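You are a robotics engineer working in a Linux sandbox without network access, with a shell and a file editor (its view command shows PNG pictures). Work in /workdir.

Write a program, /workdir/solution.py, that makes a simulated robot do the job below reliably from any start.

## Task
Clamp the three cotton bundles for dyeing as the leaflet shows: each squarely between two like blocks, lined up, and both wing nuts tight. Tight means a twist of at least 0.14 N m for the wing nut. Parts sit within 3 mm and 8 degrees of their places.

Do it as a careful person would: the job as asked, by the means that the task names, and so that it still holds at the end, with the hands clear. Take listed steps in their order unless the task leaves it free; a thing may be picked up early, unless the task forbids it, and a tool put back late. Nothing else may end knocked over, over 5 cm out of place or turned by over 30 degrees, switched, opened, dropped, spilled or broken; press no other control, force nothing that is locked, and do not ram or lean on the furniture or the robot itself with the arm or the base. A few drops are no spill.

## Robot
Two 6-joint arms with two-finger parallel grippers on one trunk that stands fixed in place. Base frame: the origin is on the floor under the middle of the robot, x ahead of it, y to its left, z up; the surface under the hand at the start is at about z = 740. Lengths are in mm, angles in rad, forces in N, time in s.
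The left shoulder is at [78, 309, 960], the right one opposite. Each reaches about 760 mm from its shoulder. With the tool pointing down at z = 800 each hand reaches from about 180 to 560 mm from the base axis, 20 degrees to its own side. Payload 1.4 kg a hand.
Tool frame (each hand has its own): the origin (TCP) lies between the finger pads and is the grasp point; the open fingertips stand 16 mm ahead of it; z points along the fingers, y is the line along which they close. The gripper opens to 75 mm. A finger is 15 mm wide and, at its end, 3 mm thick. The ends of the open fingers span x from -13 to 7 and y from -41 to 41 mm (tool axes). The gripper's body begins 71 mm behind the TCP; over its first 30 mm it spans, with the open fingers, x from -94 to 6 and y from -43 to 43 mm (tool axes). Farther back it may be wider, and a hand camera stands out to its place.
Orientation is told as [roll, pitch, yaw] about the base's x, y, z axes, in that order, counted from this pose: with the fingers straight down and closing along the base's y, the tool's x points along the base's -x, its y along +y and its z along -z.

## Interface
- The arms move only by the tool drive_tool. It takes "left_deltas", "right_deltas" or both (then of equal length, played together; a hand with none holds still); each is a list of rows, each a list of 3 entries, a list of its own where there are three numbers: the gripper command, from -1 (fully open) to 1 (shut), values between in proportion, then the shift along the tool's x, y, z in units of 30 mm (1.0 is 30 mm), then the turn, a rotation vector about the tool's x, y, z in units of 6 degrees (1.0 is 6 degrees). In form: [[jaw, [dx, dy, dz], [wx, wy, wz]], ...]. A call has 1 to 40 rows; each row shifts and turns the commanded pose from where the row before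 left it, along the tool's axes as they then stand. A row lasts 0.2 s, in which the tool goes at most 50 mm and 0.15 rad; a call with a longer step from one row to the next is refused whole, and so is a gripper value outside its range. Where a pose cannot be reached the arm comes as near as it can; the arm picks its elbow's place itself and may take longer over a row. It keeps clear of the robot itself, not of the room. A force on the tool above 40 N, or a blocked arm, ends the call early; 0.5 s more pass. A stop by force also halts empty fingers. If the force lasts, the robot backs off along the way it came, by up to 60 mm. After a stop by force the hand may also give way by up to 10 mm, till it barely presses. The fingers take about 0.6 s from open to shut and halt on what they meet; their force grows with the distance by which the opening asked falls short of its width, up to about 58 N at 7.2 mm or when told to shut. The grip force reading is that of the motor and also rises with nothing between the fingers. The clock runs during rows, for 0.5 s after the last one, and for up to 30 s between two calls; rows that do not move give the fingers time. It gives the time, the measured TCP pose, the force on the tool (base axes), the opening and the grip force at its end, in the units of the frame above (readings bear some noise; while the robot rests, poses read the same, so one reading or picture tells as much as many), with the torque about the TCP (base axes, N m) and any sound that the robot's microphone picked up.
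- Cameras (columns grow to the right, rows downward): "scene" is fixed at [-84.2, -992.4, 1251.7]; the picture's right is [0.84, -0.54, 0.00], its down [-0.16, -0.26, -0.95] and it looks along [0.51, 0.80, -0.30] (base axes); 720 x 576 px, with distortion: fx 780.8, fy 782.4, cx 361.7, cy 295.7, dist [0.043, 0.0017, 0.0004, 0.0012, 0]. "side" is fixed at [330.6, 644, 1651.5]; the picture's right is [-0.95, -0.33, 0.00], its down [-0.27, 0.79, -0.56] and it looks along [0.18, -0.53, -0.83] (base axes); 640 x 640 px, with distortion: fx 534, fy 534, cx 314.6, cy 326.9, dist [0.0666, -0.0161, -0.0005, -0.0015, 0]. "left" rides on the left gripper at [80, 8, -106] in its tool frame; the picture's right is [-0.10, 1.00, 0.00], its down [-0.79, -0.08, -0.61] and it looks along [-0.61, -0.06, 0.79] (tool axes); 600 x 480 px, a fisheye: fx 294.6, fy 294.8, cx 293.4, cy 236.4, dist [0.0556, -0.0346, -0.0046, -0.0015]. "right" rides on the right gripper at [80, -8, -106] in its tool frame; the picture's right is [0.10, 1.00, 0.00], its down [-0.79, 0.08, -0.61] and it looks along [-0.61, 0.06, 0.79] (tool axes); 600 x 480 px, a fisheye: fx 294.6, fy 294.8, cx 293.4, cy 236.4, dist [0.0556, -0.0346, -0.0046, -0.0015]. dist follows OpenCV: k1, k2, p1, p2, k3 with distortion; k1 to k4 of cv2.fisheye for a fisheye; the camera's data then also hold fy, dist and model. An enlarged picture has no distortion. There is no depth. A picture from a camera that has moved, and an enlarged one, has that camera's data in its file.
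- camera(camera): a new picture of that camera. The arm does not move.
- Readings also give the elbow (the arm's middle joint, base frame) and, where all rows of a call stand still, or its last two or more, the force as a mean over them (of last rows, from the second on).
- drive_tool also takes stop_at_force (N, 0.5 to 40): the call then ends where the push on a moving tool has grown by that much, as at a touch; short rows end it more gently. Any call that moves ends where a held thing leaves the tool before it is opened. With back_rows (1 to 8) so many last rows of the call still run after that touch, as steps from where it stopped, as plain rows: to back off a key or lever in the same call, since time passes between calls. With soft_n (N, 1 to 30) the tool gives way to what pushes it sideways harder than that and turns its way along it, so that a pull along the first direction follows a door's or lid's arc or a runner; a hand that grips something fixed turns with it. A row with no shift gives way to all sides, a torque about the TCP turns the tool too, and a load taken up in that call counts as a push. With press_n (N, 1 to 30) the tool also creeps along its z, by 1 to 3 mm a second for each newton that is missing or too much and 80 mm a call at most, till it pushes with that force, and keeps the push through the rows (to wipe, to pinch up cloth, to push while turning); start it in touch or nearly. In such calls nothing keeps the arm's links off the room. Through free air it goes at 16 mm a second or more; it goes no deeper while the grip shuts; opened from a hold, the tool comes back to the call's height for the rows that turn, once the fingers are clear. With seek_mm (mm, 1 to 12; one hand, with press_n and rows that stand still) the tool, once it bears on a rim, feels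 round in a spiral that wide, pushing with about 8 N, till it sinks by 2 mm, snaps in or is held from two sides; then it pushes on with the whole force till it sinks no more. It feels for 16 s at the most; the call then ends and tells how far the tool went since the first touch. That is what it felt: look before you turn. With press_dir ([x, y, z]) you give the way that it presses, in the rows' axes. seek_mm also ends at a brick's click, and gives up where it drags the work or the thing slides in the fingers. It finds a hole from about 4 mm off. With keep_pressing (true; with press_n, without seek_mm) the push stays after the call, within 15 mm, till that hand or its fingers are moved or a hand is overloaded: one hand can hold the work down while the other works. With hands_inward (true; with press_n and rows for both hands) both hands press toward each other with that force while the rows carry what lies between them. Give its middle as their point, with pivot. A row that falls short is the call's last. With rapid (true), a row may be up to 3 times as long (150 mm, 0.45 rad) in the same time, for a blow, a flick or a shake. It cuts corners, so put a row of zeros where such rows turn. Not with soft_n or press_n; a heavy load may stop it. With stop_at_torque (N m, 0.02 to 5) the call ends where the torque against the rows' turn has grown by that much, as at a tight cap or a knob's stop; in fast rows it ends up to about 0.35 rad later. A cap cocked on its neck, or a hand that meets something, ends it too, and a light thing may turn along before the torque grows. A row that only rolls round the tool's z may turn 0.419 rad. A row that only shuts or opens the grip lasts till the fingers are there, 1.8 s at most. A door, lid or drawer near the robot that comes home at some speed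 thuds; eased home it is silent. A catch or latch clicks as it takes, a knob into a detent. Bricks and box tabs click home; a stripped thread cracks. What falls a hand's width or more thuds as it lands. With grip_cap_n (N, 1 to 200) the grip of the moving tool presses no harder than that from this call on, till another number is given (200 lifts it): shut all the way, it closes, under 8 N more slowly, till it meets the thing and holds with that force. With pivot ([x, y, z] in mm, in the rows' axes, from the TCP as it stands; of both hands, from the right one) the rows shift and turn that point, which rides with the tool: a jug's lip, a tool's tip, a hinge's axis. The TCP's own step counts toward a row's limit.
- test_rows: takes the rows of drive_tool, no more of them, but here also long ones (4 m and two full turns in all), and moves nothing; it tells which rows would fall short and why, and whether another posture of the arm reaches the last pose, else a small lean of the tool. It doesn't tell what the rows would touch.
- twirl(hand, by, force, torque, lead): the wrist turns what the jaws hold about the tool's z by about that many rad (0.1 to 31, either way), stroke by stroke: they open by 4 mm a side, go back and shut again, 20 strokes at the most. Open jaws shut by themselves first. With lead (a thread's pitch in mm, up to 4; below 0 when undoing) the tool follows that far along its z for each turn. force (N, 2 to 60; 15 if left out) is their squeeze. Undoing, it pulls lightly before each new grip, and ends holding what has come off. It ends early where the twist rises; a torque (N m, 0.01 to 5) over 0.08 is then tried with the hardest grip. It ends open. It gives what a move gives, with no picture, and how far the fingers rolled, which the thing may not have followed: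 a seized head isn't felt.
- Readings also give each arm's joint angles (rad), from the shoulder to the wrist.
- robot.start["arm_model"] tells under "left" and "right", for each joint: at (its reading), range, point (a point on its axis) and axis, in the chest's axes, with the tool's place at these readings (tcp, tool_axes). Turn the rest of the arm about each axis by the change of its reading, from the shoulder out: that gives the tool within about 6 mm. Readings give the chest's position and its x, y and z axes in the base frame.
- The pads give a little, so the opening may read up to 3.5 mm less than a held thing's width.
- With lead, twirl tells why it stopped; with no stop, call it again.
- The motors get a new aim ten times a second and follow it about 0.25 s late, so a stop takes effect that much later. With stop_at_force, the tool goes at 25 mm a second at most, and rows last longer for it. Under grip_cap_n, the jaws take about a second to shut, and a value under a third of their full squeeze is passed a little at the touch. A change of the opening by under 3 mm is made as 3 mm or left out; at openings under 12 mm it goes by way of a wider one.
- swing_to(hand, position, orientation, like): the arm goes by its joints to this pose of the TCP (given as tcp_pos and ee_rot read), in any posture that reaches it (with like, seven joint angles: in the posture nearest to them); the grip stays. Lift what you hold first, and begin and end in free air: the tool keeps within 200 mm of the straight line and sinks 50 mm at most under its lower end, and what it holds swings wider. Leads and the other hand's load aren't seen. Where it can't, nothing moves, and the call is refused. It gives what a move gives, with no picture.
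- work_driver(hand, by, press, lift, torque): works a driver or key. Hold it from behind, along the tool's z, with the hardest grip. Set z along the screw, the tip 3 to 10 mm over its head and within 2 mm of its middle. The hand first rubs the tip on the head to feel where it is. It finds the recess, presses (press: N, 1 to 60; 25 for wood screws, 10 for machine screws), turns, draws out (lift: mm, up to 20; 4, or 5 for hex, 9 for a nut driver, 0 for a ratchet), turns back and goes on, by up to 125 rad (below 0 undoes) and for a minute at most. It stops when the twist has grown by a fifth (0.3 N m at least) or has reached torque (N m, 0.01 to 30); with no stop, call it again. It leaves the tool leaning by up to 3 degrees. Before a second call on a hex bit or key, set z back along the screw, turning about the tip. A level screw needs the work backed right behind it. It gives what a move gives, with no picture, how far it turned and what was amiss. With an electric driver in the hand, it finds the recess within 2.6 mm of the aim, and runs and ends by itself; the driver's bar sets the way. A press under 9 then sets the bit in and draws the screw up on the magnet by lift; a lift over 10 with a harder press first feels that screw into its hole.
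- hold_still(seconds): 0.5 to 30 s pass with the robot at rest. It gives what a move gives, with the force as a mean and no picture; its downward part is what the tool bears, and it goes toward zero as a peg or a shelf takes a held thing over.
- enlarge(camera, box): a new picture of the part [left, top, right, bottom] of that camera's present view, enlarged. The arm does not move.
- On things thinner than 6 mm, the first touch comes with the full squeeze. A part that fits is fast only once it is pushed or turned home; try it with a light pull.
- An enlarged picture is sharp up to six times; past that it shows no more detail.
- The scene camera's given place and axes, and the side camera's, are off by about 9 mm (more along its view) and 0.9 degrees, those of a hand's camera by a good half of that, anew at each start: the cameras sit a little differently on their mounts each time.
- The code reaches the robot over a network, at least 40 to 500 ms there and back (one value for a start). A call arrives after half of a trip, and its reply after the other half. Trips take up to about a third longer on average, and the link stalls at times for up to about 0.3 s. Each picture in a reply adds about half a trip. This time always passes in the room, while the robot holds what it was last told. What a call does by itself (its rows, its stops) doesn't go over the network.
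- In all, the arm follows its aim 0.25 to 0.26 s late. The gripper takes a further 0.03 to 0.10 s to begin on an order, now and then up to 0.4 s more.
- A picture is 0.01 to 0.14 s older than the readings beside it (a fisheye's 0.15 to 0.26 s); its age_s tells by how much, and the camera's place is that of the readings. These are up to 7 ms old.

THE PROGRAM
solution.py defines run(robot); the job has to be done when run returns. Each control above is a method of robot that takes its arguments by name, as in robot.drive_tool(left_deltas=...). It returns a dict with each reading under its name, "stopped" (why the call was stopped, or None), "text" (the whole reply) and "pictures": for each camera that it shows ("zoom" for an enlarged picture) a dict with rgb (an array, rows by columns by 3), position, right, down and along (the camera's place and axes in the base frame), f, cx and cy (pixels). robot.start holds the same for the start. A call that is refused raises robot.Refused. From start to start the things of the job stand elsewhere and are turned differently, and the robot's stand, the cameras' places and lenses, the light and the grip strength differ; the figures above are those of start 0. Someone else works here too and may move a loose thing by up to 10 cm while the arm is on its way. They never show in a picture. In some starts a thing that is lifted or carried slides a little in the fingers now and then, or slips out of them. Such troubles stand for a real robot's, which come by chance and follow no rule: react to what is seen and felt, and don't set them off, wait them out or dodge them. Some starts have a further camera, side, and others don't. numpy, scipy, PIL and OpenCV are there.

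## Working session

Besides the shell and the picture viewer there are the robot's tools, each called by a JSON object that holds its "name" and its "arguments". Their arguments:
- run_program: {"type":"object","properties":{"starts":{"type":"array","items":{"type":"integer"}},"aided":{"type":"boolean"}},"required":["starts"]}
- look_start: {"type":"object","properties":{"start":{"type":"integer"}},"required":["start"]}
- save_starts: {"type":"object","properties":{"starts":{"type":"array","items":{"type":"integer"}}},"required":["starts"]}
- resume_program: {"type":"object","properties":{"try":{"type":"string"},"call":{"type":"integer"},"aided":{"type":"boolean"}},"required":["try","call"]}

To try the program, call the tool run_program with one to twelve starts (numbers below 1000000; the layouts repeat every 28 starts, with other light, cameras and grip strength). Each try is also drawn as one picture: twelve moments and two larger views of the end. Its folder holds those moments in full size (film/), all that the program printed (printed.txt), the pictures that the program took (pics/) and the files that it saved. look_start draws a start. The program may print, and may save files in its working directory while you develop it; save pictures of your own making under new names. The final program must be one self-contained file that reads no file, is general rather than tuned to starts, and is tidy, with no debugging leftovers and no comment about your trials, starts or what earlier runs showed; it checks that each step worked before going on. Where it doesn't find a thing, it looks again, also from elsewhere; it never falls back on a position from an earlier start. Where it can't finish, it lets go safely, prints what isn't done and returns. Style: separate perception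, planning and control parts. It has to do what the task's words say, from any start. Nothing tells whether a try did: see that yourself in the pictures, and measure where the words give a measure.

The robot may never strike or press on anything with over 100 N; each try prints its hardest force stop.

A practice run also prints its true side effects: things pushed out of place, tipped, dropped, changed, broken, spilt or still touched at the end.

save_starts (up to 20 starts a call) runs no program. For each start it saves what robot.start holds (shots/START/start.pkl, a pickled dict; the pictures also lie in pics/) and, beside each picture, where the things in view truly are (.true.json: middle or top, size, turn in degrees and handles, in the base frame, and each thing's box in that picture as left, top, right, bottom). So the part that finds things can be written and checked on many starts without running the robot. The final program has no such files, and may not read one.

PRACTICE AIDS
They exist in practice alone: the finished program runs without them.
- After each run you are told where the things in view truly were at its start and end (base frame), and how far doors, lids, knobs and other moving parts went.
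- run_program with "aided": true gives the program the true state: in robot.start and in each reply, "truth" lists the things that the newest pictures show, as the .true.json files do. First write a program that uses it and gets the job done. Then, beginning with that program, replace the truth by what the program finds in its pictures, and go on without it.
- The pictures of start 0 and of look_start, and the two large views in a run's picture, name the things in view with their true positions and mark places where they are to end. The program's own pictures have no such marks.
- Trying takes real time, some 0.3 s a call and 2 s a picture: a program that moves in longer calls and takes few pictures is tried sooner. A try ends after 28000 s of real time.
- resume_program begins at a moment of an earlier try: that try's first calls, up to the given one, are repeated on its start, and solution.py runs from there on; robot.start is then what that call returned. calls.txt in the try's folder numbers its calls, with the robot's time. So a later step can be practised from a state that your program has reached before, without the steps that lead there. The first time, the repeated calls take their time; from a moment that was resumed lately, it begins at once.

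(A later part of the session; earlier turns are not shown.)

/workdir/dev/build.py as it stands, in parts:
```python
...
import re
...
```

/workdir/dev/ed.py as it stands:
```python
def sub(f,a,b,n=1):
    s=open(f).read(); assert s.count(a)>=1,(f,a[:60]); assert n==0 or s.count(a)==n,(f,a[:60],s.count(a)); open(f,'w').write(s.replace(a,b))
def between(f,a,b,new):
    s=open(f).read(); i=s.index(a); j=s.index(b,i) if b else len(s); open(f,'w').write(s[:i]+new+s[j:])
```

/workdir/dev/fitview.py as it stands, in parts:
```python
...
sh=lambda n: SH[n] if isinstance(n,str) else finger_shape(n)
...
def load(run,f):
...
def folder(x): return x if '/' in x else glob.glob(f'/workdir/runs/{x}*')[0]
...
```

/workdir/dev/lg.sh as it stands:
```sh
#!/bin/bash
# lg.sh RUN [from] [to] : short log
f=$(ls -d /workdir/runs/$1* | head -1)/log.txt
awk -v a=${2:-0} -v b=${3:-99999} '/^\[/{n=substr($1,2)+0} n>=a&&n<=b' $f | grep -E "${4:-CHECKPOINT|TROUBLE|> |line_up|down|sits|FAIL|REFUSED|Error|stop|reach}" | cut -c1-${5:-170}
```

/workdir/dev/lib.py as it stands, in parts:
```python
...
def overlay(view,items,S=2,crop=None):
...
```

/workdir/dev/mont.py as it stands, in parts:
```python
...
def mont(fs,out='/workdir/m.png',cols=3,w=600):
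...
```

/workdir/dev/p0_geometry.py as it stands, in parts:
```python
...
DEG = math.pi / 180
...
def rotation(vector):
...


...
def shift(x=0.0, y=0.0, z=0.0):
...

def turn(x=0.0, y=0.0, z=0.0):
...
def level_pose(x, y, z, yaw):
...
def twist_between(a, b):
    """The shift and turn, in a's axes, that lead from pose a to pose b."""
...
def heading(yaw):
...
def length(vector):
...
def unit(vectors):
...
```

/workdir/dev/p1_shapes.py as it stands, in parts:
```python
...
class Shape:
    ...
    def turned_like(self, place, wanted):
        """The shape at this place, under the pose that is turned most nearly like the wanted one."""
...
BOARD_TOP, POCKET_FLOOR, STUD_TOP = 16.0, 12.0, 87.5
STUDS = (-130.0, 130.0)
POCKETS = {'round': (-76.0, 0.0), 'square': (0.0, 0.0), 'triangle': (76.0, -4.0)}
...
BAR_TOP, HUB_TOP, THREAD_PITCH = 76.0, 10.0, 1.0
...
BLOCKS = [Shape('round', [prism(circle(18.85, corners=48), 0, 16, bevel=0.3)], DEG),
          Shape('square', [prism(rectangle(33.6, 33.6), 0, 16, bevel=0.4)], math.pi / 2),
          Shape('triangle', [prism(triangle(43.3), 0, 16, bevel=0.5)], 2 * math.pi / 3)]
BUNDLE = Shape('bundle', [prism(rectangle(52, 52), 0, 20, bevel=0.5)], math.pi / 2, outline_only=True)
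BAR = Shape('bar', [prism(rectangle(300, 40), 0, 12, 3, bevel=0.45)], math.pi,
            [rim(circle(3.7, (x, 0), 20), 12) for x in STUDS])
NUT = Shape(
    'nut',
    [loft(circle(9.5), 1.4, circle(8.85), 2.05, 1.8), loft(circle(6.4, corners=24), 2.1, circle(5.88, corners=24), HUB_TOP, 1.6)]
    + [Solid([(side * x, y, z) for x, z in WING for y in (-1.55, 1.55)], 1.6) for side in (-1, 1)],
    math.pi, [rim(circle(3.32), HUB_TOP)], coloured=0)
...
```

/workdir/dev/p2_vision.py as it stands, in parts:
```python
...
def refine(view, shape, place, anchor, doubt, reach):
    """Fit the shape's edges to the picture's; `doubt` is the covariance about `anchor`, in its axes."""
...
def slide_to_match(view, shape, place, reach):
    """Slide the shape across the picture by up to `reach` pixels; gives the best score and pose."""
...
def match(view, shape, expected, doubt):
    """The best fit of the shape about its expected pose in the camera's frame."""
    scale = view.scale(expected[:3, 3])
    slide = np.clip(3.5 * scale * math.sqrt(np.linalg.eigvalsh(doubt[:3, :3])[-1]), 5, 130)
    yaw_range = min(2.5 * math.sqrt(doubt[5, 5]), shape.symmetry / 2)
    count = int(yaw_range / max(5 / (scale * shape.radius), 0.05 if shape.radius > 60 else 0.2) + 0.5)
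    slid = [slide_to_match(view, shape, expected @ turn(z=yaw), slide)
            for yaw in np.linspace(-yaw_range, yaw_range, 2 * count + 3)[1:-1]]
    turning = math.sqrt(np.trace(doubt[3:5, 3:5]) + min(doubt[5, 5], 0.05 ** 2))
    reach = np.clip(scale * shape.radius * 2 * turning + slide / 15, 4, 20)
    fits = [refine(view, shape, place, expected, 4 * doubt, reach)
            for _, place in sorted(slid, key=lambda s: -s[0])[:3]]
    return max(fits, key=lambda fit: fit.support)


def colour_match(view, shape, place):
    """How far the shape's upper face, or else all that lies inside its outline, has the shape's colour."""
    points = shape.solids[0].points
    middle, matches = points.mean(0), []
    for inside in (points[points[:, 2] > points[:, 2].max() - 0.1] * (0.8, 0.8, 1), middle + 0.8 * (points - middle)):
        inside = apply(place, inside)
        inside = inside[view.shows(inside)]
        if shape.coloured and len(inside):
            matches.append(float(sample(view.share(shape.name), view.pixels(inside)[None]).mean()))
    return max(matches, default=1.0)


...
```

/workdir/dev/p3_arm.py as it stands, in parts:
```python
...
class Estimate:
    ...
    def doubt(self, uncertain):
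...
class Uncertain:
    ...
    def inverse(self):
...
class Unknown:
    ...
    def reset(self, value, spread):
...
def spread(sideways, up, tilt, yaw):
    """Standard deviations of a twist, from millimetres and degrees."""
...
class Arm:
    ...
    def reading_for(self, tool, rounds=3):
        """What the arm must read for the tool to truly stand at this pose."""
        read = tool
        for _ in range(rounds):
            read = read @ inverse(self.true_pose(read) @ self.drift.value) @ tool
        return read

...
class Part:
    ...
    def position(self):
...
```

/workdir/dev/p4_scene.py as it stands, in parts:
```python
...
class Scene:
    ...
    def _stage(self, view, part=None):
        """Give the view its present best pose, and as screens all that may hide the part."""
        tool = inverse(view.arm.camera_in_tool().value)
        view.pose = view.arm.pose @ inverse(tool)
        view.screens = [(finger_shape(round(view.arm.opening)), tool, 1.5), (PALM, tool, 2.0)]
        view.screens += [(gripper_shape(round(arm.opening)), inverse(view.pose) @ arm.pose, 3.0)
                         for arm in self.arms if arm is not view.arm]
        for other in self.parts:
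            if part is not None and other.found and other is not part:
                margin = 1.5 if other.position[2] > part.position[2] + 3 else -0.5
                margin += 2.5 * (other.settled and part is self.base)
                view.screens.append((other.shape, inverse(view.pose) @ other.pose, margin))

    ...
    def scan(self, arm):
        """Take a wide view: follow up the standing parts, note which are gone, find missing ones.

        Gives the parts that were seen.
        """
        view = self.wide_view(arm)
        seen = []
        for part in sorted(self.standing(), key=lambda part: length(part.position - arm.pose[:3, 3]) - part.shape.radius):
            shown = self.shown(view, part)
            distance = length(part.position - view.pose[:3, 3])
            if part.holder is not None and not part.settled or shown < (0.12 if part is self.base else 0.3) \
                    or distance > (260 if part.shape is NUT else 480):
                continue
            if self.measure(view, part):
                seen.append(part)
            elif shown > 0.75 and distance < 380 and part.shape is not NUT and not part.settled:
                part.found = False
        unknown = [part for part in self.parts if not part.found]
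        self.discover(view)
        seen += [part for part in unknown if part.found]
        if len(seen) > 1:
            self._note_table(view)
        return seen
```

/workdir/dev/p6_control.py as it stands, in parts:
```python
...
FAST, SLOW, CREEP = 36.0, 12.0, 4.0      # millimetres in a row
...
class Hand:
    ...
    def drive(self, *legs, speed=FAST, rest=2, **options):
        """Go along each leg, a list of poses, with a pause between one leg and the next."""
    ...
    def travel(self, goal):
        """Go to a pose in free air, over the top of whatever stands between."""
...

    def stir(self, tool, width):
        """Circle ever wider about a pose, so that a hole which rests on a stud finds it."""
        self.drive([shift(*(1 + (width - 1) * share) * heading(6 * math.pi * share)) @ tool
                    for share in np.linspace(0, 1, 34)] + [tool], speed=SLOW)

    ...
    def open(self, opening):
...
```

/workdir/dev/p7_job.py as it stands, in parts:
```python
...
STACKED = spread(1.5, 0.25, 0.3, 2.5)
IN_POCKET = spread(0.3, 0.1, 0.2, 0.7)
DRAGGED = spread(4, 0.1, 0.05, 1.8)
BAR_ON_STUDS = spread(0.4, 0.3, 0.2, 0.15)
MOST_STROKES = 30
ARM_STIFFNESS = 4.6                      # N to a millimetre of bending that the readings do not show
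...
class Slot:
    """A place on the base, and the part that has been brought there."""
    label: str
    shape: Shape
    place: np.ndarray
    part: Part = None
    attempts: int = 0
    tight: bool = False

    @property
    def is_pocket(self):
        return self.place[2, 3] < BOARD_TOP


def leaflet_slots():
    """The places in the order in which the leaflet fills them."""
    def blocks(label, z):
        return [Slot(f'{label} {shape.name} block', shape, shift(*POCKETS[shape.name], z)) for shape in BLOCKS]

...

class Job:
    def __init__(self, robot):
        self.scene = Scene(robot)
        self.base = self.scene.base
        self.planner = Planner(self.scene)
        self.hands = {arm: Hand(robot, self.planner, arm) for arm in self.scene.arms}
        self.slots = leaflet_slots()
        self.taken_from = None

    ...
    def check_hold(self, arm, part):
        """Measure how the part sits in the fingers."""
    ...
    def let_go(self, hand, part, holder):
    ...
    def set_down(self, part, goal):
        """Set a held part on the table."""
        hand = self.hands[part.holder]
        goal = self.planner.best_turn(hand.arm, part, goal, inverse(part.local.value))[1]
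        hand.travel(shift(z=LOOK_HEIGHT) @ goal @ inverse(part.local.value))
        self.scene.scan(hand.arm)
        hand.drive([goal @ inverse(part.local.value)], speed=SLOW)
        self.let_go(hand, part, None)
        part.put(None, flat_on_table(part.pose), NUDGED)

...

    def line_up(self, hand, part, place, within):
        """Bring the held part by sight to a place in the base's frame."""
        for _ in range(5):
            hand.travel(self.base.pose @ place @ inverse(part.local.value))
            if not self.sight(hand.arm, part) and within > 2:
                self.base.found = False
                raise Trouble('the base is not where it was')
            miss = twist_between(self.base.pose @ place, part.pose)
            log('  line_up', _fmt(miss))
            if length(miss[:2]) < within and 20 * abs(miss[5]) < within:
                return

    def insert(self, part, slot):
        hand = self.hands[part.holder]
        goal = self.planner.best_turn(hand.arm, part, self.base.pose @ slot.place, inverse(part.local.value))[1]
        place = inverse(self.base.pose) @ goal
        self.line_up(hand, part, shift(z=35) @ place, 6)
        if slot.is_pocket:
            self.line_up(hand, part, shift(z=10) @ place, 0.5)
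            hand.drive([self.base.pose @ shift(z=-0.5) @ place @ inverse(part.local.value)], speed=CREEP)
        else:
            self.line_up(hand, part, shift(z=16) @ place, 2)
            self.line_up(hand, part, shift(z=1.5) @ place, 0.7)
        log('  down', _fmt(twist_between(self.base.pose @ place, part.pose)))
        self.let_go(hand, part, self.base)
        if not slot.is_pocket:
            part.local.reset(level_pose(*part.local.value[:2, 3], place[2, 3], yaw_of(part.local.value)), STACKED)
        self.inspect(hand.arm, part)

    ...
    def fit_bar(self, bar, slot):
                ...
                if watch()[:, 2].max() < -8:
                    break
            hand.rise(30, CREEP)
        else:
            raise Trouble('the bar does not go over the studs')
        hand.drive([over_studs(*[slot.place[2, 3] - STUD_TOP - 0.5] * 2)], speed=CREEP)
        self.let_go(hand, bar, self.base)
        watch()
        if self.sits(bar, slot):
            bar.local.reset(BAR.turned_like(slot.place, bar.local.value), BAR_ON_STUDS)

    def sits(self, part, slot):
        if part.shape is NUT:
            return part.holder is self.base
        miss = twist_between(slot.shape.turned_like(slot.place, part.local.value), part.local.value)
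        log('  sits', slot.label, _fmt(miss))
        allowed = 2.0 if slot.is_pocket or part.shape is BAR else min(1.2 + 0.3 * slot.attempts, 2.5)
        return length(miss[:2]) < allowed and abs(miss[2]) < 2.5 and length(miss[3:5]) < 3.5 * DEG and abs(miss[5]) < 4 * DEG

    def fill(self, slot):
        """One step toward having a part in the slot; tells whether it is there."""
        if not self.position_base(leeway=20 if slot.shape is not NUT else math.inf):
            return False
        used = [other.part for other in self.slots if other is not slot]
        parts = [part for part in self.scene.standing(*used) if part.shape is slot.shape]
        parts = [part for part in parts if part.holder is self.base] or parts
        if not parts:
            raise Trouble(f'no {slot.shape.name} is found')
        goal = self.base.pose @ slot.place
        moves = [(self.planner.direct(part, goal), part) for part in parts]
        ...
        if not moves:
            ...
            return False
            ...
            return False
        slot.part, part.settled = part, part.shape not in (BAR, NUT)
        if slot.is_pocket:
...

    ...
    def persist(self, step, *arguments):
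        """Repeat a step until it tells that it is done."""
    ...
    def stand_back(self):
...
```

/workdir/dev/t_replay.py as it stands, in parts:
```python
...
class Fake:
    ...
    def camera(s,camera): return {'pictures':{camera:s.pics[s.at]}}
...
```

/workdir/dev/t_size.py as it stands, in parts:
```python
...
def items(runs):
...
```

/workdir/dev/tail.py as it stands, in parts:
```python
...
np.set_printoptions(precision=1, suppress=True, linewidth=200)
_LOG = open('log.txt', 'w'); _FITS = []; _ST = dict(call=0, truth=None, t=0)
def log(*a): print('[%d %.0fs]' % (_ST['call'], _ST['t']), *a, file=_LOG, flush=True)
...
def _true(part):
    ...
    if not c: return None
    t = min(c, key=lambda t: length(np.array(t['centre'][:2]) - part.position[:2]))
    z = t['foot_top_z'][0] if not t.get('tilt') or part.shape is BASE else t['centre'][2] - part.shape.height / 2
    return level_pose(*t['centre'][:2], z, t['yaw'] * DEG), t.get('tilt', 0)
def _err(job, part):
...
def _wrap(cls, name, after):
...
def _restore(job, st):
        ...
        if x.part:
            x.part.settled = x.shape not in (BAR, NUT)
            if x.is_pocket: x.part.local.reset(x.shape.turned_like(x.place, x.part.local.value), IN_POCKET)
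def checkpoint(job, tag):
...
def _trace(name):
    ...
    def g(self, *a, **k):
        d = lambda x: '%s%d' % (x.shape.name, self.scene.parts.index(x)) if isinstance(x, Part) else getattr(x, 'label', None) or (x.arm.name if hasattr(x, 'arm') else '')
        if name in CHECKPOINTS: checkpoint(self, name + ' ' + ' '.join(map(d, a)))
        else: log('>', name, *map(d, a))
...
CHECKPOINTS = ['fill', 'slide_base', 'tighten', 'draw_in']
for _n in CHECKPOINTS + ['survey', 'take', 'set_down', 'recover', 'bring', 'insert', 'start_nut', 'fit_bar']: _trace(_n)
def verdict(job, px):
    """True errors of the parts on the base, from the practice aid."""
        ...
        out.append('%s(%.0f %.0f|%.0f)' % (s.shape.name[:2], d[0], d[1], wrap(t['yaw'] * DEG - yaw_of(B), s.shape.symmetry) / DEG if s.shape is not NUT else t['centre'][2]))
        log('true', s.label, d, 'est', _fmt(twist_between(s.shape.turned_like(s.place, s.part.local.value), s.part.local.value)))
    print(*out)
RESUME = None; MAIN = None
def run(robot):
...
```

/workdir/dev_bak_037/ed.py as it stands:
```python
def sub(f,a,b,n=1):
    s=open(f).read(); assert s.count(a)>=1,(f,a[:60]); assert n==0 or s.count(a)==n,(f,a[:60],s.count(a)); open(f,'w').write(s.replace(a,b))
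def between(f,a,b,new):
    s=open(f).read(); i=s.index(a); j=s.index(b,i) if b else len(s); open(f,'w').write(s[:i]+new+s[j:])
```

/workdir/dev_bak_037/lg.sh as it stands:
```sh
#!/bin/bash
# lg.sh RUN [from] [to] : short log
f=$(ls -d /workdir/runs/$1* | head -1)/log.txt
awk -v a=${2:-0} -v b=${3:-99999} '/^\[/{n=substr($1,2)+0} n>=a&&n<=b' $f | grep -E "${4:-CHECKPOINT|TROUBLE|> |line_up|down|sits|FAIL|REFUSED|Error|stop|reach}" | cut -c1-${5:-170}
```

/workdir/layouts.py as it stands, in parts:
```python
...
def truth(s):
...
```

```bash
cd /workdir/dev; export OMP_NUM_THREADS=1; cat > /tmp/d.py <<'EOF'
import sys; sys.path.insert(0,'/workdir/dev')
from fitview import *
from layouts import truth
for s in (8,0,5): print([t for t in truth(s) if 'bar' in t['name']])
run=folder('039_start36'); F=pickle.load(open(run+'/fits.pkl','rb')); ims=[]
for i in (449,456):
    f=F[i]; v=load(run,f)
    # fit by hand: grid over offsets, score = support after a short refine with tight tilt
    best=[]
    for dz in (-20,-10,0):
      for dy in (-9,-6,-3,0,3):
        s=unit(f['expected'][:3,3]); p=shift(*-dz*s)@f['expected']@shift(y=dy)
        fit=refine(v,BAR,p,p,np.diag(np.square([5,5,8,.01,.01,.03])),3.0); t=twist_between(f['expected'],fit.place); best.append((fit.support,dz,dy,t,fit.place))
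    best.sort(key=lambda b:-b[0])
    for b in best[:3]: print(i,'%.2f'%b[0],b[1],b[2],b[3][:3],b[3][3:]/DEG)
    im=overlay(v,[(BAR,best[0][4])],S=4,crop=20); ims.append(im[im.shape[0]//5:-im.shape[0]//5])
mont(ims,cols=2,w=800)
EOF
python /tmp/d.py
```

```text
[{'name': 'clamp bar', 'centre': [586.0, -15.0, 746.0], 'size': [300.0, 40.0, 12.0], 'yaw': 85.0, 'tilt': 0, 'foot_top_z': [740.0, 752.0], 'box': [45, 259, 150, 285]}]
[{'name': 'clamp bar', 'centre': [661.0, -140.0, 746.0], 'size': [300.0, 40.0, 12.0], 'yaw': 95.0, 'tilt': 0, 'foot_top_z': [740.0, 752.0], 'box': [35, 295, 123, 335]}]
[{'name': 'clamp bar', 'centre': [531.0, 146.0, 746.0], 'size': [300.0, 40.0, 12.0], 'yaw': 99.0, 'tilt': 0, 'foot_top_z': [740.0, 752.0], 'box': [81, 245, 227, 300]}]
449 0.95 -10 -6 [-2.14 -3.2  -0.76] [-1.97  0.   -0.46]
449 0.95 -10 -3 [-2.12 -3.14 -0.68] [-1.97 -0.01 -0.46]
449 0.95 -10 0 [-2.11 -3.08 -0.6 ] [-1.95 -0.04 -0.44]
456 0.93 -10 0 [ 3.22 -2.38 -1.23] [-1.69  0.33  0.2 ]
456 0.93 -10 -3 [ 3.24 -2.41 -1.28] [-1.7   0.32  0.2 ]
456 0.93 0 0 [ 3.14 -2.24 -1.  ] [-1.65  0.39  0.17]
```

```bash
cd /workdir/dev; export OMP_NUM_THREADS=1; cat > t_match.py <<'EOF'
import sys,time
from fitview import *
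import functools
picture=functools.lru_cache(4)(picture)
def match2(view, shape, expected, doubt):
    scale = view.scale(expected[:3, 3])
    slide = np.clip(3.5 * scale * math.sqrt(np.linalg.eigvalsh(doubt[:3, :3])[-1]), 5, 130)
    yaw_range = min(2.5 * math.sqrt(doubt[5, 5]), shape.symmetry / 2)
    count = int(yaw_range / max(5 / (scale * shape.radius), 0.05 if shape.radius > 60 else 0.2) + 0.5)
    slid = [slide_to_match(view, shape, expected @ turn(z=yaw), slide) for yaw in np.linspace(-yaw_range, yaw_range, 2 * count + 3)[1:-1]]
    starts=[p for _,p in sorted(slid, key=lambda s: -s[0])[:2]]
    return [refine(view, shape, p, expected, 4 * doubt, r) for p,r in [(expected,4.0),(starts[0],3.0)]]
rows=[]
for r in sys.argv[1:]:
    run=folder(r); F=pickle.load(open(run+'/fits.pkl','rb'))
    for i,f in enumerate(F):
        if isinstance(f['shape'],str) and f['shown']>0.12 and f['support']<0.75:
            v=load(run,f); a=match2(v,sh(f['shape']),f['expected'],f['doubt'])
            rows.append((r,i,f['shape'],f['support'],a[0].support,a[1].support,length(twist_between(f['expected'],f['place'])[:3]),length(twist_between(f['expected'],a[0].place)[:3]),length(twist_between(f['expected'],a[1].place)[:3])))
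import collections
for n in sorted({r[2] for r in rows}):
    R=[r for r in rows if r[2]==n]; print(n,len(R),'unslid better',sum(r[4]>r[3]+.08 for r in R),'short better',sum(r[5]>r[3]+.08 for r in R),'only short',sum(r[5]>max(r[3],r[4])+.08 for r in R))
for r in [r for r in rows if max(r[4:6])>r[3]+.15][:28]: print(*r[:3],*('%.2f'%x for x in r[3:6]),*('%.1f'%x for x in r[6:]))
EOF
(python t_match.py 039_start30 039_start32 039_start34 > /tmp/a.txt 2>&1 & python t_match.py 039_start36 039_start38 039_start51 > /tmp/b.txt 2>&1; wait); cat /tmp/a.txt /tmp/b.txt
```

```text
bar 48 unslid better 8 short better 24 only short 17
base 25 unslid better 2 short better 0 only short 0
bundle 27 unslid better 2 short better 1 only short 0
nut 28 unslid better 0 short better 0 only short 0
round 7 unslid better 0 short better 0 only short 0
square 1 unslid better 0 short better 0 only short 0
039_start30 30 bar 0.53 0.56 0.98 31.2 20.5 16.0
039_start30 37 bar 0.53 0.44 0.96 16.3 10.3 5.5
039_start30 44 bar 0.58 0.54 0.96 15.9 24.3 7.8
039_start30 62 bar 0.51 0.55 0.98 30.3 14.4 16.2
039_start30 69 bar 0.54 0.56 0.95 14.1 7.6 5.2
039_start30 81 bar 0.51 0.56 0.87 13.6 16.9 3.9
039_start30 554 bar 0.62 0.84 0.81 13.7 2.6 6.7
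039_start30 555 bar 0.61 0.60 0.82 14.6 7.4 6.3
039_start32 592 bar 0.61 0.73 0.88 14.1 3.2 4.1
039_start32 593 bar 0.66 0.74 0.87 12.2 3.7 3.0
039_start32 615 bar 0.62 0.91 0.92 14.3 2.2 2.2
039_start32 616 bar 0.67 0.76 0.83 14.0 3.2 2.9
039_start34 31 bar 0.53 0.97 0.97 10.7 4.3 4.3
039_start34 556 bar 0.54 0.09 0.77 2.8 1.0 1.3
039_start34 559 bar 0.60 0.83 0.78 2.0 2.8 2.6
039_start34 562 bar 0.58 0.56 0.75 4.1 0.9 0.5
039_start34 565 bar 0.60 0.02 0.76 2.2 0.8 1.9
039_start34 574 bar 0.63 0.87 0.85 2.0 0.8 0.8
039_start34 583 bar 0.59 0.04 0.78 3.1 1.0 2.2
039_start34 598 bar 0.59 0.21 0.86 1.3 0.3 0.3
bar 35 unslid better 17 short better 21 only short 5
base 22 unslid better 0 short better 1 only short 1
bundle 35 unslid better 3 short better 3 only short 1
nut 33 unslid better 0 short better 0 only short 0
round 8 unslid better 0 short better 0 only short 0
square 4 unslid better 1 short better 2 only short 1
triangle 5 unslid better 0 short better 0 only short 0
039_start36 32 bar 0.57 0.95 0.95 16.2 3.8 3.8
039_start36 449 bar 0.52 0.95 0.95 11.3 3.6 3.6
039_start36 456 bar 0.57 0.93 0.93 11.6 3.9 3.9
039_start36 503 bar 0.53 0.95 0.95 9.7 4.0 4.0
039_start36 511 bar 0.52 0.92 0.92 13.3 3.7 3.7
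039_start36 558 bar 0.54 0.54 0.95 10.2 9.3 4.5
039_start36 564 bar 0.53 0.93 0.85 13.0 4.2 4.0
039_start36 610 bar 0.53 0.96 0.96 10.2 3.8 3.8
039_start36 618 bar 0.58 0.92 0.84 11.8 3.5 3.8
039_start36 664 bar 0.55 0.95 0.95 14.2 3.8 3.8
039_start36 670 bar 0.57 0.93 0.93 11.2 4.0 4.0
039_start36 716 bar 0.53 0.95 0.95 10.5 3.6 3.6
039_start36 723 bar 0.55 0.93 0.85 11.5 4.1 3.6
039_start36 770 bar 0.53 0.53 0.89 9.3 8.1 5.9
039_start36 778 bar 0.53 0.93 0.93 13.0 3.9 3.9
039_start36 825 bar 0.52 0.53 0.89 9.3 8.7 5.5
039_start36 830 bundle 0.44 0.55 0.59 1.0 0.4 0.4
039_start36 831 bar 0.56 0.92 0.92 10.8 4.3 4.3
039_start36 877 bar 0.54 0.54 0.96 10.3 9.6 4.2
039_start36 885 bar 0.54 0.93 0.93 11.3 4.1 4.1
039_start38 127 square 0.53 0.19 0.78 2.1 0.2 2.7
039_start38 566 base 0.73 0.54 0.89 7.3 8.6 2.5
```

```bash
cd /workdir/dev; cat > /tmp/e4.py <<'EOF'
import sys; sys.path.insert(0,'/workdir/dev')
from ed import *
f='p2_vision.py'
between(f,'''    fits = [refine(view, shape, place, expected, 4 * doubt, reach)''','def colour_match','''    starts = [place for _, place in sorted(slid, key=lambda s: -s[0])[:3]]
    fits = [refine(view, shape, start, expected, 4 * doubt, reach) for start in starts]
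    if max(fit.support for fit in fits) < 0.85:
        # With a long reach, two edges that lie side by side may both be drawn to the stronger one.
        fits += [refine(view, shape, start, expected, 4 * doubt, 3.0) for start in (starts[0], expected)]
    return max(fits, key=lambda fit: fit.support)


''')
f='p4_scene.py'
sub(f,'''                margin += 2.5 * (other.settled and part is self.base)
''','''                if part is self.base and other.settled and other.local.value[2, 3] < BOARD_TOP:
                    margin = 4.0
''')
f='p7_job.py'
sub(f,'part.shape not in (BAR, NUT)','part.shape is not NUT')
sub(f,'''        if self.sits(bar, slot):
            bar.local.reset(BAR.turned_like(slot.place, bar.local.value), BAR_ON_STUDS)
''','')
sub(f,'''        if slot.is_pocket:
            part.local.reset(slot.shape.turned_like(slot.place, part.local.value), IN_POCKET)
''','''        if slot.is_pocket or part.shape is BAR:
            part.local.reset(slot.shape.turned_like(slot.place, part.local.value), SEATED)
''')
sub(f,'IN_POCKET = spread(0.3, 0.1, 0.2, 0.7)','SEATED = spread(0.35, 0.2, 0.2, 0.2)')
sub(f,'BAR_ON_STUDS = spread(0.4, 0.3, 0.2, 0.15)\n','')
sub(f,'''        hand.drive([goal @ inverse(part.local.value)], speed=SLOW)
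        self.let_go(hand, part, None)''','''        self.check_hold(hand.arm, part)
        hand.touch_down(goal @ inverse(part.local.value))
        self.let_go(hand, part, None)''')
f='p6_control.py'
sub(f,'''    def stir(self''','''    def touch_down(self, tool):
        """Come down to a pose, or to where the held part meets the table before that."""
        self.drive([shift(z=7) @ tool], speed=SLOW, rest=1)
        with contextlib.suppress(Trouble):
            self.drive([tool], speed=CREEP / 2, stop_at_force=12)

    def stir(self''')
f='tail.py'
sub(f,'x.shape not in (BAR, NUT)','x.shape is not NUT'); sub(f,'IN_POCKET','SEATED')
sub(f,"key=lambda t: length(np.array(t['centre'][:2]) - part.position[:2]))","key=lambda t: length(np.array(t['centre']) - part.position - (0, 0, part.shape.height / 2)))")
sub(f,"    return level_pose(*t['centre'][:2], z,","    return level_pose(*(np.array(t['centre']) - 6.25 * ('triangle' in t['name']) * heading((t['yaw'] + 90) * DEG))[:2], z,")
sub(f,"def verdict(job, px):","def verdict(job, px, show=True):")
sub(f,"        log('true', s.label","        if show: log('true', s.label")
sub(f,"    print(*out)\n","    log('VERDICT', *out)\n    if show: print(*out)\n")
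sub(f,"        if name in CHECKPOINTS: checkpoint(","        if name in ('fit_bar', 'start_nut', 'tighten'): verdict(self, self.scene.robot, False)\n        if name in CHECKPOINTS: checkpoint(")
EOF
python /tmp/e4.py; cat > m_none.py <<'EOF'
def main(job):
    job.scene.robot.camera(camera='scene')
EOF
./lg.sh 039_start38 360 999 "CHECKPOINT|> " | head -20; python build.py main=m_none.py resume=../runs/039_start38/state_0406.pkl
```

```text
[361 713s] CHECKPOINT fill bar
[361 713s] > take bar9 left
[367 727s] > fit_bar bar9 bar
[406 798s] CHECKPOINT fill wing nut by the round blocks
[406 798s] > take nut12 left
[414 819s] > start_nut nut12 wing nut by the round blocks
[440 859s] CHECKPOINT fill wing nut by the triangle blocks
[440 859s] > take nut11 left
[447 870s] > start_nut nut11 wing nut by the triangle blocks
[474 916s] CHECKPOINT tighten wing nut by the round blocks
[609 1251s] CHECKPOINT tighten wing nut by the triangle blocks
[748 1584s] CHECKPOINT end
2248 lines
```

{"name": "resume_program", "arguments": {"try": "039_start38", "call": 406, "aided": true}}

```text
start 38: the program ran to its end; ended at 800 s after 2 calls; force stops 1, the hardest at 40 N; side effects: none; picture: runs/040_start38/film.png
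truly, at the start (base frame, mm): dye clamp base middle [456.0, 288.0, 784.0], turned 136.0 degrees; round resist block middle [439.0, 466.0, 748.0], turned 171.0 degrees; round resist block middle [632.0, 566.0, 748.0], turned -55.0 degrees; folded cotton bundle middle [513.0, 8.0, 750.0], turned -91.0 degrees; square resist block middle [434.0, 554.0, 748.0], turned -80.0 degrees; square resist block middle [566.0, 652.0, 748.0], turned -119.0 degrees; folded cotton bundle middle [601.0, -49.0, 750.0], turned -118.0 degrees; triangle resist block middle [522.0, 540.0, 748.0], turned -85.0 degrees; triangle resist block middle [547.0, 462.0, 748.0], turned -94.0 degrees; folded cotton bundle middle [420.0, -217.0, 750.0], turned 93.0 degrees; clamp bar middle [662.0, 233.0, 746.0], turned -91.0 degrees; wing nut middle [384.0, 70.0, 750.0], turned 154.0 degrees; wing nut middle [420.0, -79.0, 750.0], turned -73.0 degrees
truly, at the end (base frame, mm): dye clamp base middle [422.0, 268.0, 784.0], turned 123.0 degrees; round resist block middle [464.0, 204.0, 760.0], turned 94.0 degrees; round resist block middle [464.0, 204.0, 796.0], turned -74.0 degrees; folded cotton bundle middle [464.0, 205.0, 778.0], turned -147.0 degrees; square resist block middle [422.0, 267.0, 760.0], turned -57.0 degrees; square resist block middle [422.0, 268.0, 796.0], turned -147.0 degrees; folded cotton bundle middle [380.0, 332.0, 778.0], turned -147.0 degrees; triangle resist block middle [389.0, 332.0, 760.0], turned -117.0 degrees; triangle resist block middle [388.0, 330.0, 796.0], turned -117.0 degrees; folded cotton bundle middle [422.0, 268.0, 778.0], turned -146.0 degrees; clamp bar middle [422.0, 269.0, 810.0], turned 123.0 degrees; wing nut middle [384.0, 70.0, 750.0],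 turned 154.0 degrees; wing nut middle [420.0, -79.0, 750.0], turned -73.0 degrees; dye clamp leaflet middle [825.0, 221.0, 873.0], turned -97.0 degrees
ro(-1 -0|-0) sq(-1 1|0) tr(1 -0|-0) bu(0 -1|0) bu(-0 0|1) bu(1 0|0) ro(-1 -0|-0) sq(-0 0|0) tr(-0 2|-0) ba(1 -1|0)
calls 408 sim 0 cpu 0 missing []
```

{"name": "resume_program", "arguments": {"try": "039_start38", "call": 609, "aided": true}}

```text
start 38: the program ran to its end; ended at 1252 s after 2 calls; force stops 0; side effects: none; picture: runs/041_start38/film.png
truly, at the start (base frame, mm): dye clamp base middle [456.0, 288.0, 784.0], turned 136.0 degrees; round resist block middle [439.0, 466.0, 748.0], turned 171.0 degrees; round resist block middle [632.0, 566.0, 748.0], turned -55.0 degrees; folded cotton bundle middle [513.0, 8.0, 750.0], turned -91.0 degrees; square resist block middle [434.0, 554.0, 748.0], turned -80.0 degrees; square resist block middle [566.0, 652.0, 748.0], turned -119.0 degrees; folded cotton bundle middle [601.0, -49.0, 750.0], turned -118.0 degrees; triangle resist block middle [522.0, 540.0, 748.0], turned -85.0 degrees; triangle resist block middle [547.0, 462.0, 748.0], turned -94.0 degrees; folded cotton bundle middle [420.0, -217.0, 750.0], turned 93.0 degrees; clamp bar middle [662.0, 233.0, 746.0], turned -91.0 degrees; wing nut middle [384.0, 70.0, 750.0], turned 154.0 degrees; wing nut middle [420.0, -79.0, 750.0], turned -73.0 degrees
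truly, at the end (base frame, mm): dye clamp base middle [418.0, 270.0, 784.0], turned 122.0 degrees; round resist block middle [457.0, 205.0, 796.0], turned -75.0 degrees; folded cotton bundle middle [458.0, 205.0, 778.0], turned -148.0 degrees; square resist block middle [418.0, 270.0, 796.0], turned -148.0 degrees; folded cotton bundle middle [378.0, 334.0, 778.0], turned -149.0 degrees; triangle resist block middle [387.0, 334.0, 760.0], turned -119.0 degrees; triangle resist block middle [384.0, 332.0, 796.0], turned -119.0 degrees; folded cotton bundle middle [419.0, 270.0, 778.0], turned -148.0 degrees; clamp bar middle [418.0, 270.0, 810.0], turned 121.0 degrees; wing nut middle [350.0, 381.0, 832.0], turned -166.0 degrees; wing nut middle [486.0, 159.0, 826.0], turned -47.0 degrees; centre medallion middle [455.0, -615.0, 744.0], turned -90.0 degrees; dye clamp leaflet middle [825.0, 221.0, 873.0], turned -97.0 degrees; red fabric petal middle [401.0, -715.0, 746.0], turned -88.0 degrees; blue fabric petal middle [506.0, -716.0, 746.0], turned -79.0 degrees; purple fabric petal middle [401.0, -801.0, 746.0], turned -82.0 degrees
ro(0 1|0) sq(-0 1|0) tr(0 -1|-1) bu(-0 1|0) bu(-1 -1|0) bu(-1 0|-1) ro(0 1|-0) sq(0 0|0) tr(0 3|-1) ba(0 0|-1)
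calls 408 sim 0 cpu 0 missing []
```

```bash
cd /workdir/dev; ./lg.sh 039_start38 406 999 "  nut |twist|CHECKPOINT|pressed" 150 | sed 's/tilt [0-9.]*//g' | awk 'NR%2==0 || /CHECK|twist|pressed/' | cut -c1-130
```

```text
[406 798s] CHECKPOINT fill wing nut by the round blocks
[438 854s]   pressed (-130.8 0.2 -6.3 yaw 40.5 ) give 1.1
[440 859s] CHECKPOINT fill wing nut by the triangle blocks
[472 911s]   pressed (128.8 0.5 -6.0 yaw -107.3 ) give 0.8
[474 916s] CHECKPOINT tighten wing nut by the round blocks
[476 923s]   nut (-130.1 -0.1 81.8 yaw 41.0 ) base (413.8 273.7 741.3 yaw 123.9 )
[485 948s]   nut (-130.2 -0.3 81.6 yaw -138.1 ) base (412.9 274.1 741.3 yaw 123.5 )
[498 992s]   nut (-130.1 -0.2 80.2 yaw -140.5 ) base (412.6 274.3 741.2 yaw 123.6 )
[510 1035s]   nut (-130.0 -0.1 79.1 yaw -139.7 ) base (411.0 274.0 741.3 yaw 123.7 )
[522 1076s]   nut (-130.0 -0.1 78.2 yaw -138.4 ) base (410.6 273.5 741.4 yaw 123.9 )
[549 1138s]   nut (-130.0 -0.2 77.4 yaw -140.4 ) base (409.9 273.7 741.5 yaw 123.6 )
[589 1218s]   nut (-130.0 -0.2 76.5 yaw -139.2 ) base (407.5 275.7 741.6 yaw 123.2 )
[593 1225s]   twist 0.11 along 0.3
[595 1228s]   twist 0.13 along 0.4
[597 1231s]   twist 0.14 along 1.2
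[599 1234s]   twist 0.18 along 0.9
[601 1237s]   twist 0.22 along 0.7
[603 1240s]   twist 0.22 along 1.3
[605 1243s]   twist 0.18 along 1.4
[607 1246s]   twist 0.31 along 1.6
[609 1251s] CHECKPOINT tighten wing nut by the triangle blocks
[611 1255s]   nut (130.1 0.1 81.7 yaw -107.5 ) base (408.9 276.1 741.8 yaw 121.5 )
[620 1281s]   nut (130.1 0.0 81.3 yaw 76.2 ) base (409.2 276.8 741.8 yaw 121.8 )
[632 1320s]   nut (130.1 0.0 80.2 yaw 75.3 ) base (407.3 277.5 741.8 yaw 122.1 )
[644 1361s]   nut (130.1 -0.1 79.4 yaw 78.2 ) base (406.7 277.4 741.8 yaw 122.3 )
[657 1403s]   nut (130.2 -0.0 78.3 yaw 75.3 ) base (405.3 278.3 741.9 yaw 122.7 )
[683 1463s]   nut (130.2 -0.0 77.4 yaw 77.4 ) base (403.8 278.4 741.9 yaw 122.5 )
[723 1543s]   nut (130.2 -0.0 76.5 yaw 77.9 ) base (403.1 279.6 741.8 yaw 122.6 )
[730 1554s]   twist 0.08 along -0.0
[732 1557s]   twist 0.09 along -0.3
[734 1560s]   twist 0.13 along 0.0
[736 1563s]   twist 0.11 along 0.1
[738 1566s]   twist 0.21 along 0.2
[740 1569s]   twist 0.18 along 0.2
[742 1572s]   twist 0.22 along 0.2
[744 1574s]   twist 0.36 along 0.3
[748 1584s] CHECKPOINT end
```

```bash
cd /workdir/runs; ls 039_start38 | grep -v state_; ls 039_start38/pics | tail -4; python -c "
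import json,glob
f=sorted(glob.glob('039_start38/pics/*.json'))[-3]; print(f, list(json.load(open(f)).keys()))"; du -sh /workdir/runs; df -h /workdir | tail -1
```

```text
calls.txt
film
film.png
fits.pkl
log.txt
pics
printed.txt
solution.py
806_zoom.json
806_zoom.png
811_scene.json
811_scene.png
039_start38/pics/804_zoom.json ['position', 'right', 'down', 'along', 'f', 'cx', 'cy', 'age_s']
3.2G	/workdir/runs
/dev/vda        252G  5.1G   77G   7% /
```

```bash
cd /workdir/dev; cat > m_rest.py <<'EOF'
def main(job):
    job.scene.robot.camera(camera='scene')
    _wrap(Hand, 'screw', lambda s, r, *a: verdict(job, job.scene.robot, False) if abs(a[1]) > 0.5 else None)
    _wrap(Job, 'grip_nut', lambda s, r, *a: verdict(job, job.scene.robot, False))
    _wrap(Job, 'line_up', lambda s, r, *a: verdict(job, job.scene.robot, False))
    for slot in job.slots:
        if slot.part is None:
            job.persist(job.fill, slot)
    for slot in job.slots[-2:]:
        job.persist(job.tighten, slot)
    job.stand_back()
EOF
python - <<'EOF'
import sys; sys.path.insert(0,'/workdir/dev')
from ed import *
sub('tail.py',"    log('VERDICT', *out)\n","    log('VERDICT', *out); _TRUTHS.append((_ST['call'], T)); _pickle.dump(_TRUTHS, open('truths.pkl', 'wb'))\n")
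sub('tail.py',"_FITS = [];","_FITS = []; _TRUTHS = [];")
EOF
python build.py main=m_rest.py resume=../runs/039_start38/state_0406.pkl
```

```text
2257 lines
```

{"name": "resume_program", "arguments": {"try": "039_start38", "call": 406, "aided": true}}

```text
start 38: the program ran to its end; ended at 1595 s after 383 calls; force stops 0; side effects: none; picture: runs/042_start38/film.png
truly, at the start (base frame, mm): dye clamp base middle [456.0, 288.0, 784.0], turned 136.0 degrees; round resist block middle [439.0, 466.0, 748.0], turned 171.0 degrees; round resist block middle [632.0, 566.0, 748.0], turned -55.0 degrees; folded cotton bundle middle [513.0, 8.0, 750.0], turned -91.0 degrees; square resist block middle [434.0, 554.0, 748.0], turned -80.0 degrees; square resist block middle [566.0, 652.0, 748.0], turned -119.0 degrees; folded cotton bundle middle [601.0, -49.0, 750.0], turned -118.0 degrees; triangle resist block middle [522.0, 540.0, 748.0], turned -85.0 degrees; triangle resist block middle [547.0, 462.0, 748.0], turned -94.0 degrees; folded cotton bundle middle [420.0, -217.0, 750.0], turned 93.0 degrees; clamp bar middle [662.0, 233.0, 746.0], turned -91.0 degrees; wing nut middle [384.0, 70.0, 750.0], turned 154.0 degrees; wing nut middle [420.0, -79.0, 750.0], turned -73.0 degrees
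truly, at the end (base frame, mm): dye clamp base middle [406.0, 269.0, 784.0], turned 116.0 degrees; round resist block middle [438.0, 200.0, 796.0], turned -81.0 degrees; folded cotton bundle middle [440.0, 200.0, 778.0], turned -153.0 degrees; square resist block middle [406.0, 269.0, 796.0], turned -154.0 degrees; folded cotton bundle middle [372.0, 337.0, 778.0], turned -154.0 degrees; triangle resist block middle [382.0, 335.0, 760.0], turned -124.0 degrees; triangle resist block middle [379.0, 333.0, 796.0], turned -124.0 degrees; folded cotton bundle middle [407.0, 268.0, 778.0], turned -153.0 degrees; clamp bar middle [406.0, 268.0, 810.0], turned 116.0 degrees; wing nut middle [348.0, 385.0, 826.0], turned -42.0 degrees; wing nut middle [464.0, 152.0, 826.0], turned -29.0 degrees; centre medallion middle [455.0, -615.0, 744.0], turned -90.0 degrees; red fabric petal middle [401.0, -715.0, 746.0], turned -88.0 degrees; blue fabric petal middle [506.0, -716.0, 746.0], turned -79.0 degrees; purple fabric petal middle [401.0, -801.0, 746.0], turned -82.0 degrees
ro(-1 -0|-0) sq(-1 0|0) tr(-1 -0|-0) bu(-1 -0|1) bu(-1 -0|1) bu(0 1|0) ro(-0 1|-0) sq(-0 -0|0) tr(-1 3|-0) ba(-1 0|0) nu(-1 -1|826) nu(-0 1|826)
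calls 789 sim 1594.0 cpu 59 missing []
```

```bash
cd /workdir/dev; cat > walk.py <<'EOF'
"""walk.py RUN: upper block minus lower block / bar minus base, in the base's axes, averaged over groups of truths"""
from fitview import *
run=folder(sys.argv[1]); TT=pickle.load(open(run+'/truths.pkl','rb')); rows=[]
for c,T in TT:
    g=lambda n:[t for t in T if n in t['name'].split()]
    b=g('base')[0]; R=rotation((0,0,-b['yaw']*DEG)); row=[c]
    cen=lambda t:np.array(t['centre'],float)-6.25*('triangle' in t['name'])*heading((t['yaw']+90)*DEG)
    for n in('round','square','triangle'):
        ts=sorted(g(n),key=lambda t:t['centre'][2]); row+=list((R@(cen(ts[-1])-cen(ts[0])))[:2]) if len(ts)==2 else [np.nan]*2
    row+=list((R@(cen(g('bar')[0])-cen(b)))[:2]); tri=sorted(g('triangle'),key=lambda t:t['centre'][2]); row+=list((R@(cen(tri[0])-cen(b)))[:2]-(76,-4))
    row+=[t['centre'][2] for t in g('nut')][:2]+[np.nan]*(2-len(g('nut'))); rows.append(row)
rows=np.array(rows); n=int(sys.argv[2]) if sys.argv[2:] else 6
import warnings; warnings.simplefilter('ignore')
for k in range(0,len(rows),n): print(np.nanmean(rows[k:k+n],0).round(1))
EOF
python walk.py 042_start38 6
```

```text
[432.5   0.2   0.3   0.9  -0.4  -1.1   1.9   0.4  -0.3   1.1  -0.1 750.  834.2]
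[468.3  -0.1   0.1   0.7   0.1  -0.6   2.2   0.1  -0.1   0.7  -0.  834.8 832. ]
[494.7  -0.5   0.5   0.5  -0.1  -0.8   2.5   0.4  -0.    0.9  -0.3 832.2 831.5]
[519.8  -0.5   0.7   0.8  -0.5  -1.    2.4   0.5   0.5   1.2  -0.4 832.  830. ]
[544.2  -0.    0.6   0.6  -0.2  -0.5   2.9   0.1   0.1   0.5  -0.9 832.3 828.5]
[617.7  -0.2   1.1   0.9  -0.5  -0.2   2.4  -0.4   0.4   0.2   0.3 832.  826.3]
[656.3  -0.5   1.2   0.2  -0.3  -0.8   2.7  -0.6   0.7  -0.1  -0.1 830.5 826.2]
[681.   -0.3   1.5   0.2   0.1  -0.8   2.9  -0.6   1.1   0.1   0.2 829.3 826.3]
[722.7  -0.1   1.6   0.1  -0.1  -0.6   3.   -0.6   0.3   0.3  -0.3 827.3 826.2]
[789.    0.9   1.8   0.9  -0.4  -0.5   3.6  -0.9   0.4  -0.7  -0.2 826.  826. ]
```

```bash
cd /workdir/dev; cat > /tmp/e5.py <<'EOF'
import sys; sys.path.insert(0,'/workdir/dev')
from ed import *
f='p7_job.py'
sub(f,'''    place: np.ndarray
    part: Part = None''','''    place: np.ndarray
    tolerance: float = 2.0               # how far off the part may lie; it widens with each attempt
    part: Part = None''')
between(f,'    def blocks(label, z):','class Job:','''    def blocks(label, z, tolerance):
        return [Slot(f'{label} {shape.name} block', shape, shift(*POCKETS[shape.name], z), tolerance) for shape in BLOCKS]

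    bundles = [Slot(f'bundle on the {name} block', BUNDLE, shift(x, 0, POCKET_FLOOR + 16), 1.4)
               for name, (x, _) in POCKETS.items()]
    bar = Slot('bar', BAR, shift(z=POCKET_FLOOR + 52))
    nuts = [Slot(f'wing nut by the {name} blocks', NUT, shift(x, 0, BAR_TOP)) for name, x in zip(('round', 'triangle'), STUDS)]
    # The upper blocks are laid most exactly, since the bar may carry them along by the play of its holes.
    return blocks('lower', POCKET_FLOOR, 2.0) + bundles + blocks('upper', POCKET_FLOOR + 36, 0.9) + [bar] + nuts


''')
sub(f,'''        allowed = 2.0 if slot.is_pocket or part.shape is BAR else min(1.2 + 0.3 * slot.attempts, 2.5)
''','''        allowed = min(slot.tolerance + 0.2 * (slot.attempts - 1), 2.4)
''')
sub(f,'''    def line_up(self, hand, part, place, within):''','''    def line_up(self, hand, part, place, within, rounds=5):''')
sub(f,'''        for _ in range(5):
            hand.travel(self.base.pose @ place''','''        for _ in range(rounds):
            hand.travel(self.base.pose @ place''')
sub(f,'shift(z=1.5) @ place, 0.7)','shift(z=1.5) @ place, 0.6 * slot.tolerance, rounds=8)')
EOF
python /tmp/e5.py; python build.py
```

```text
2245 lines
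```

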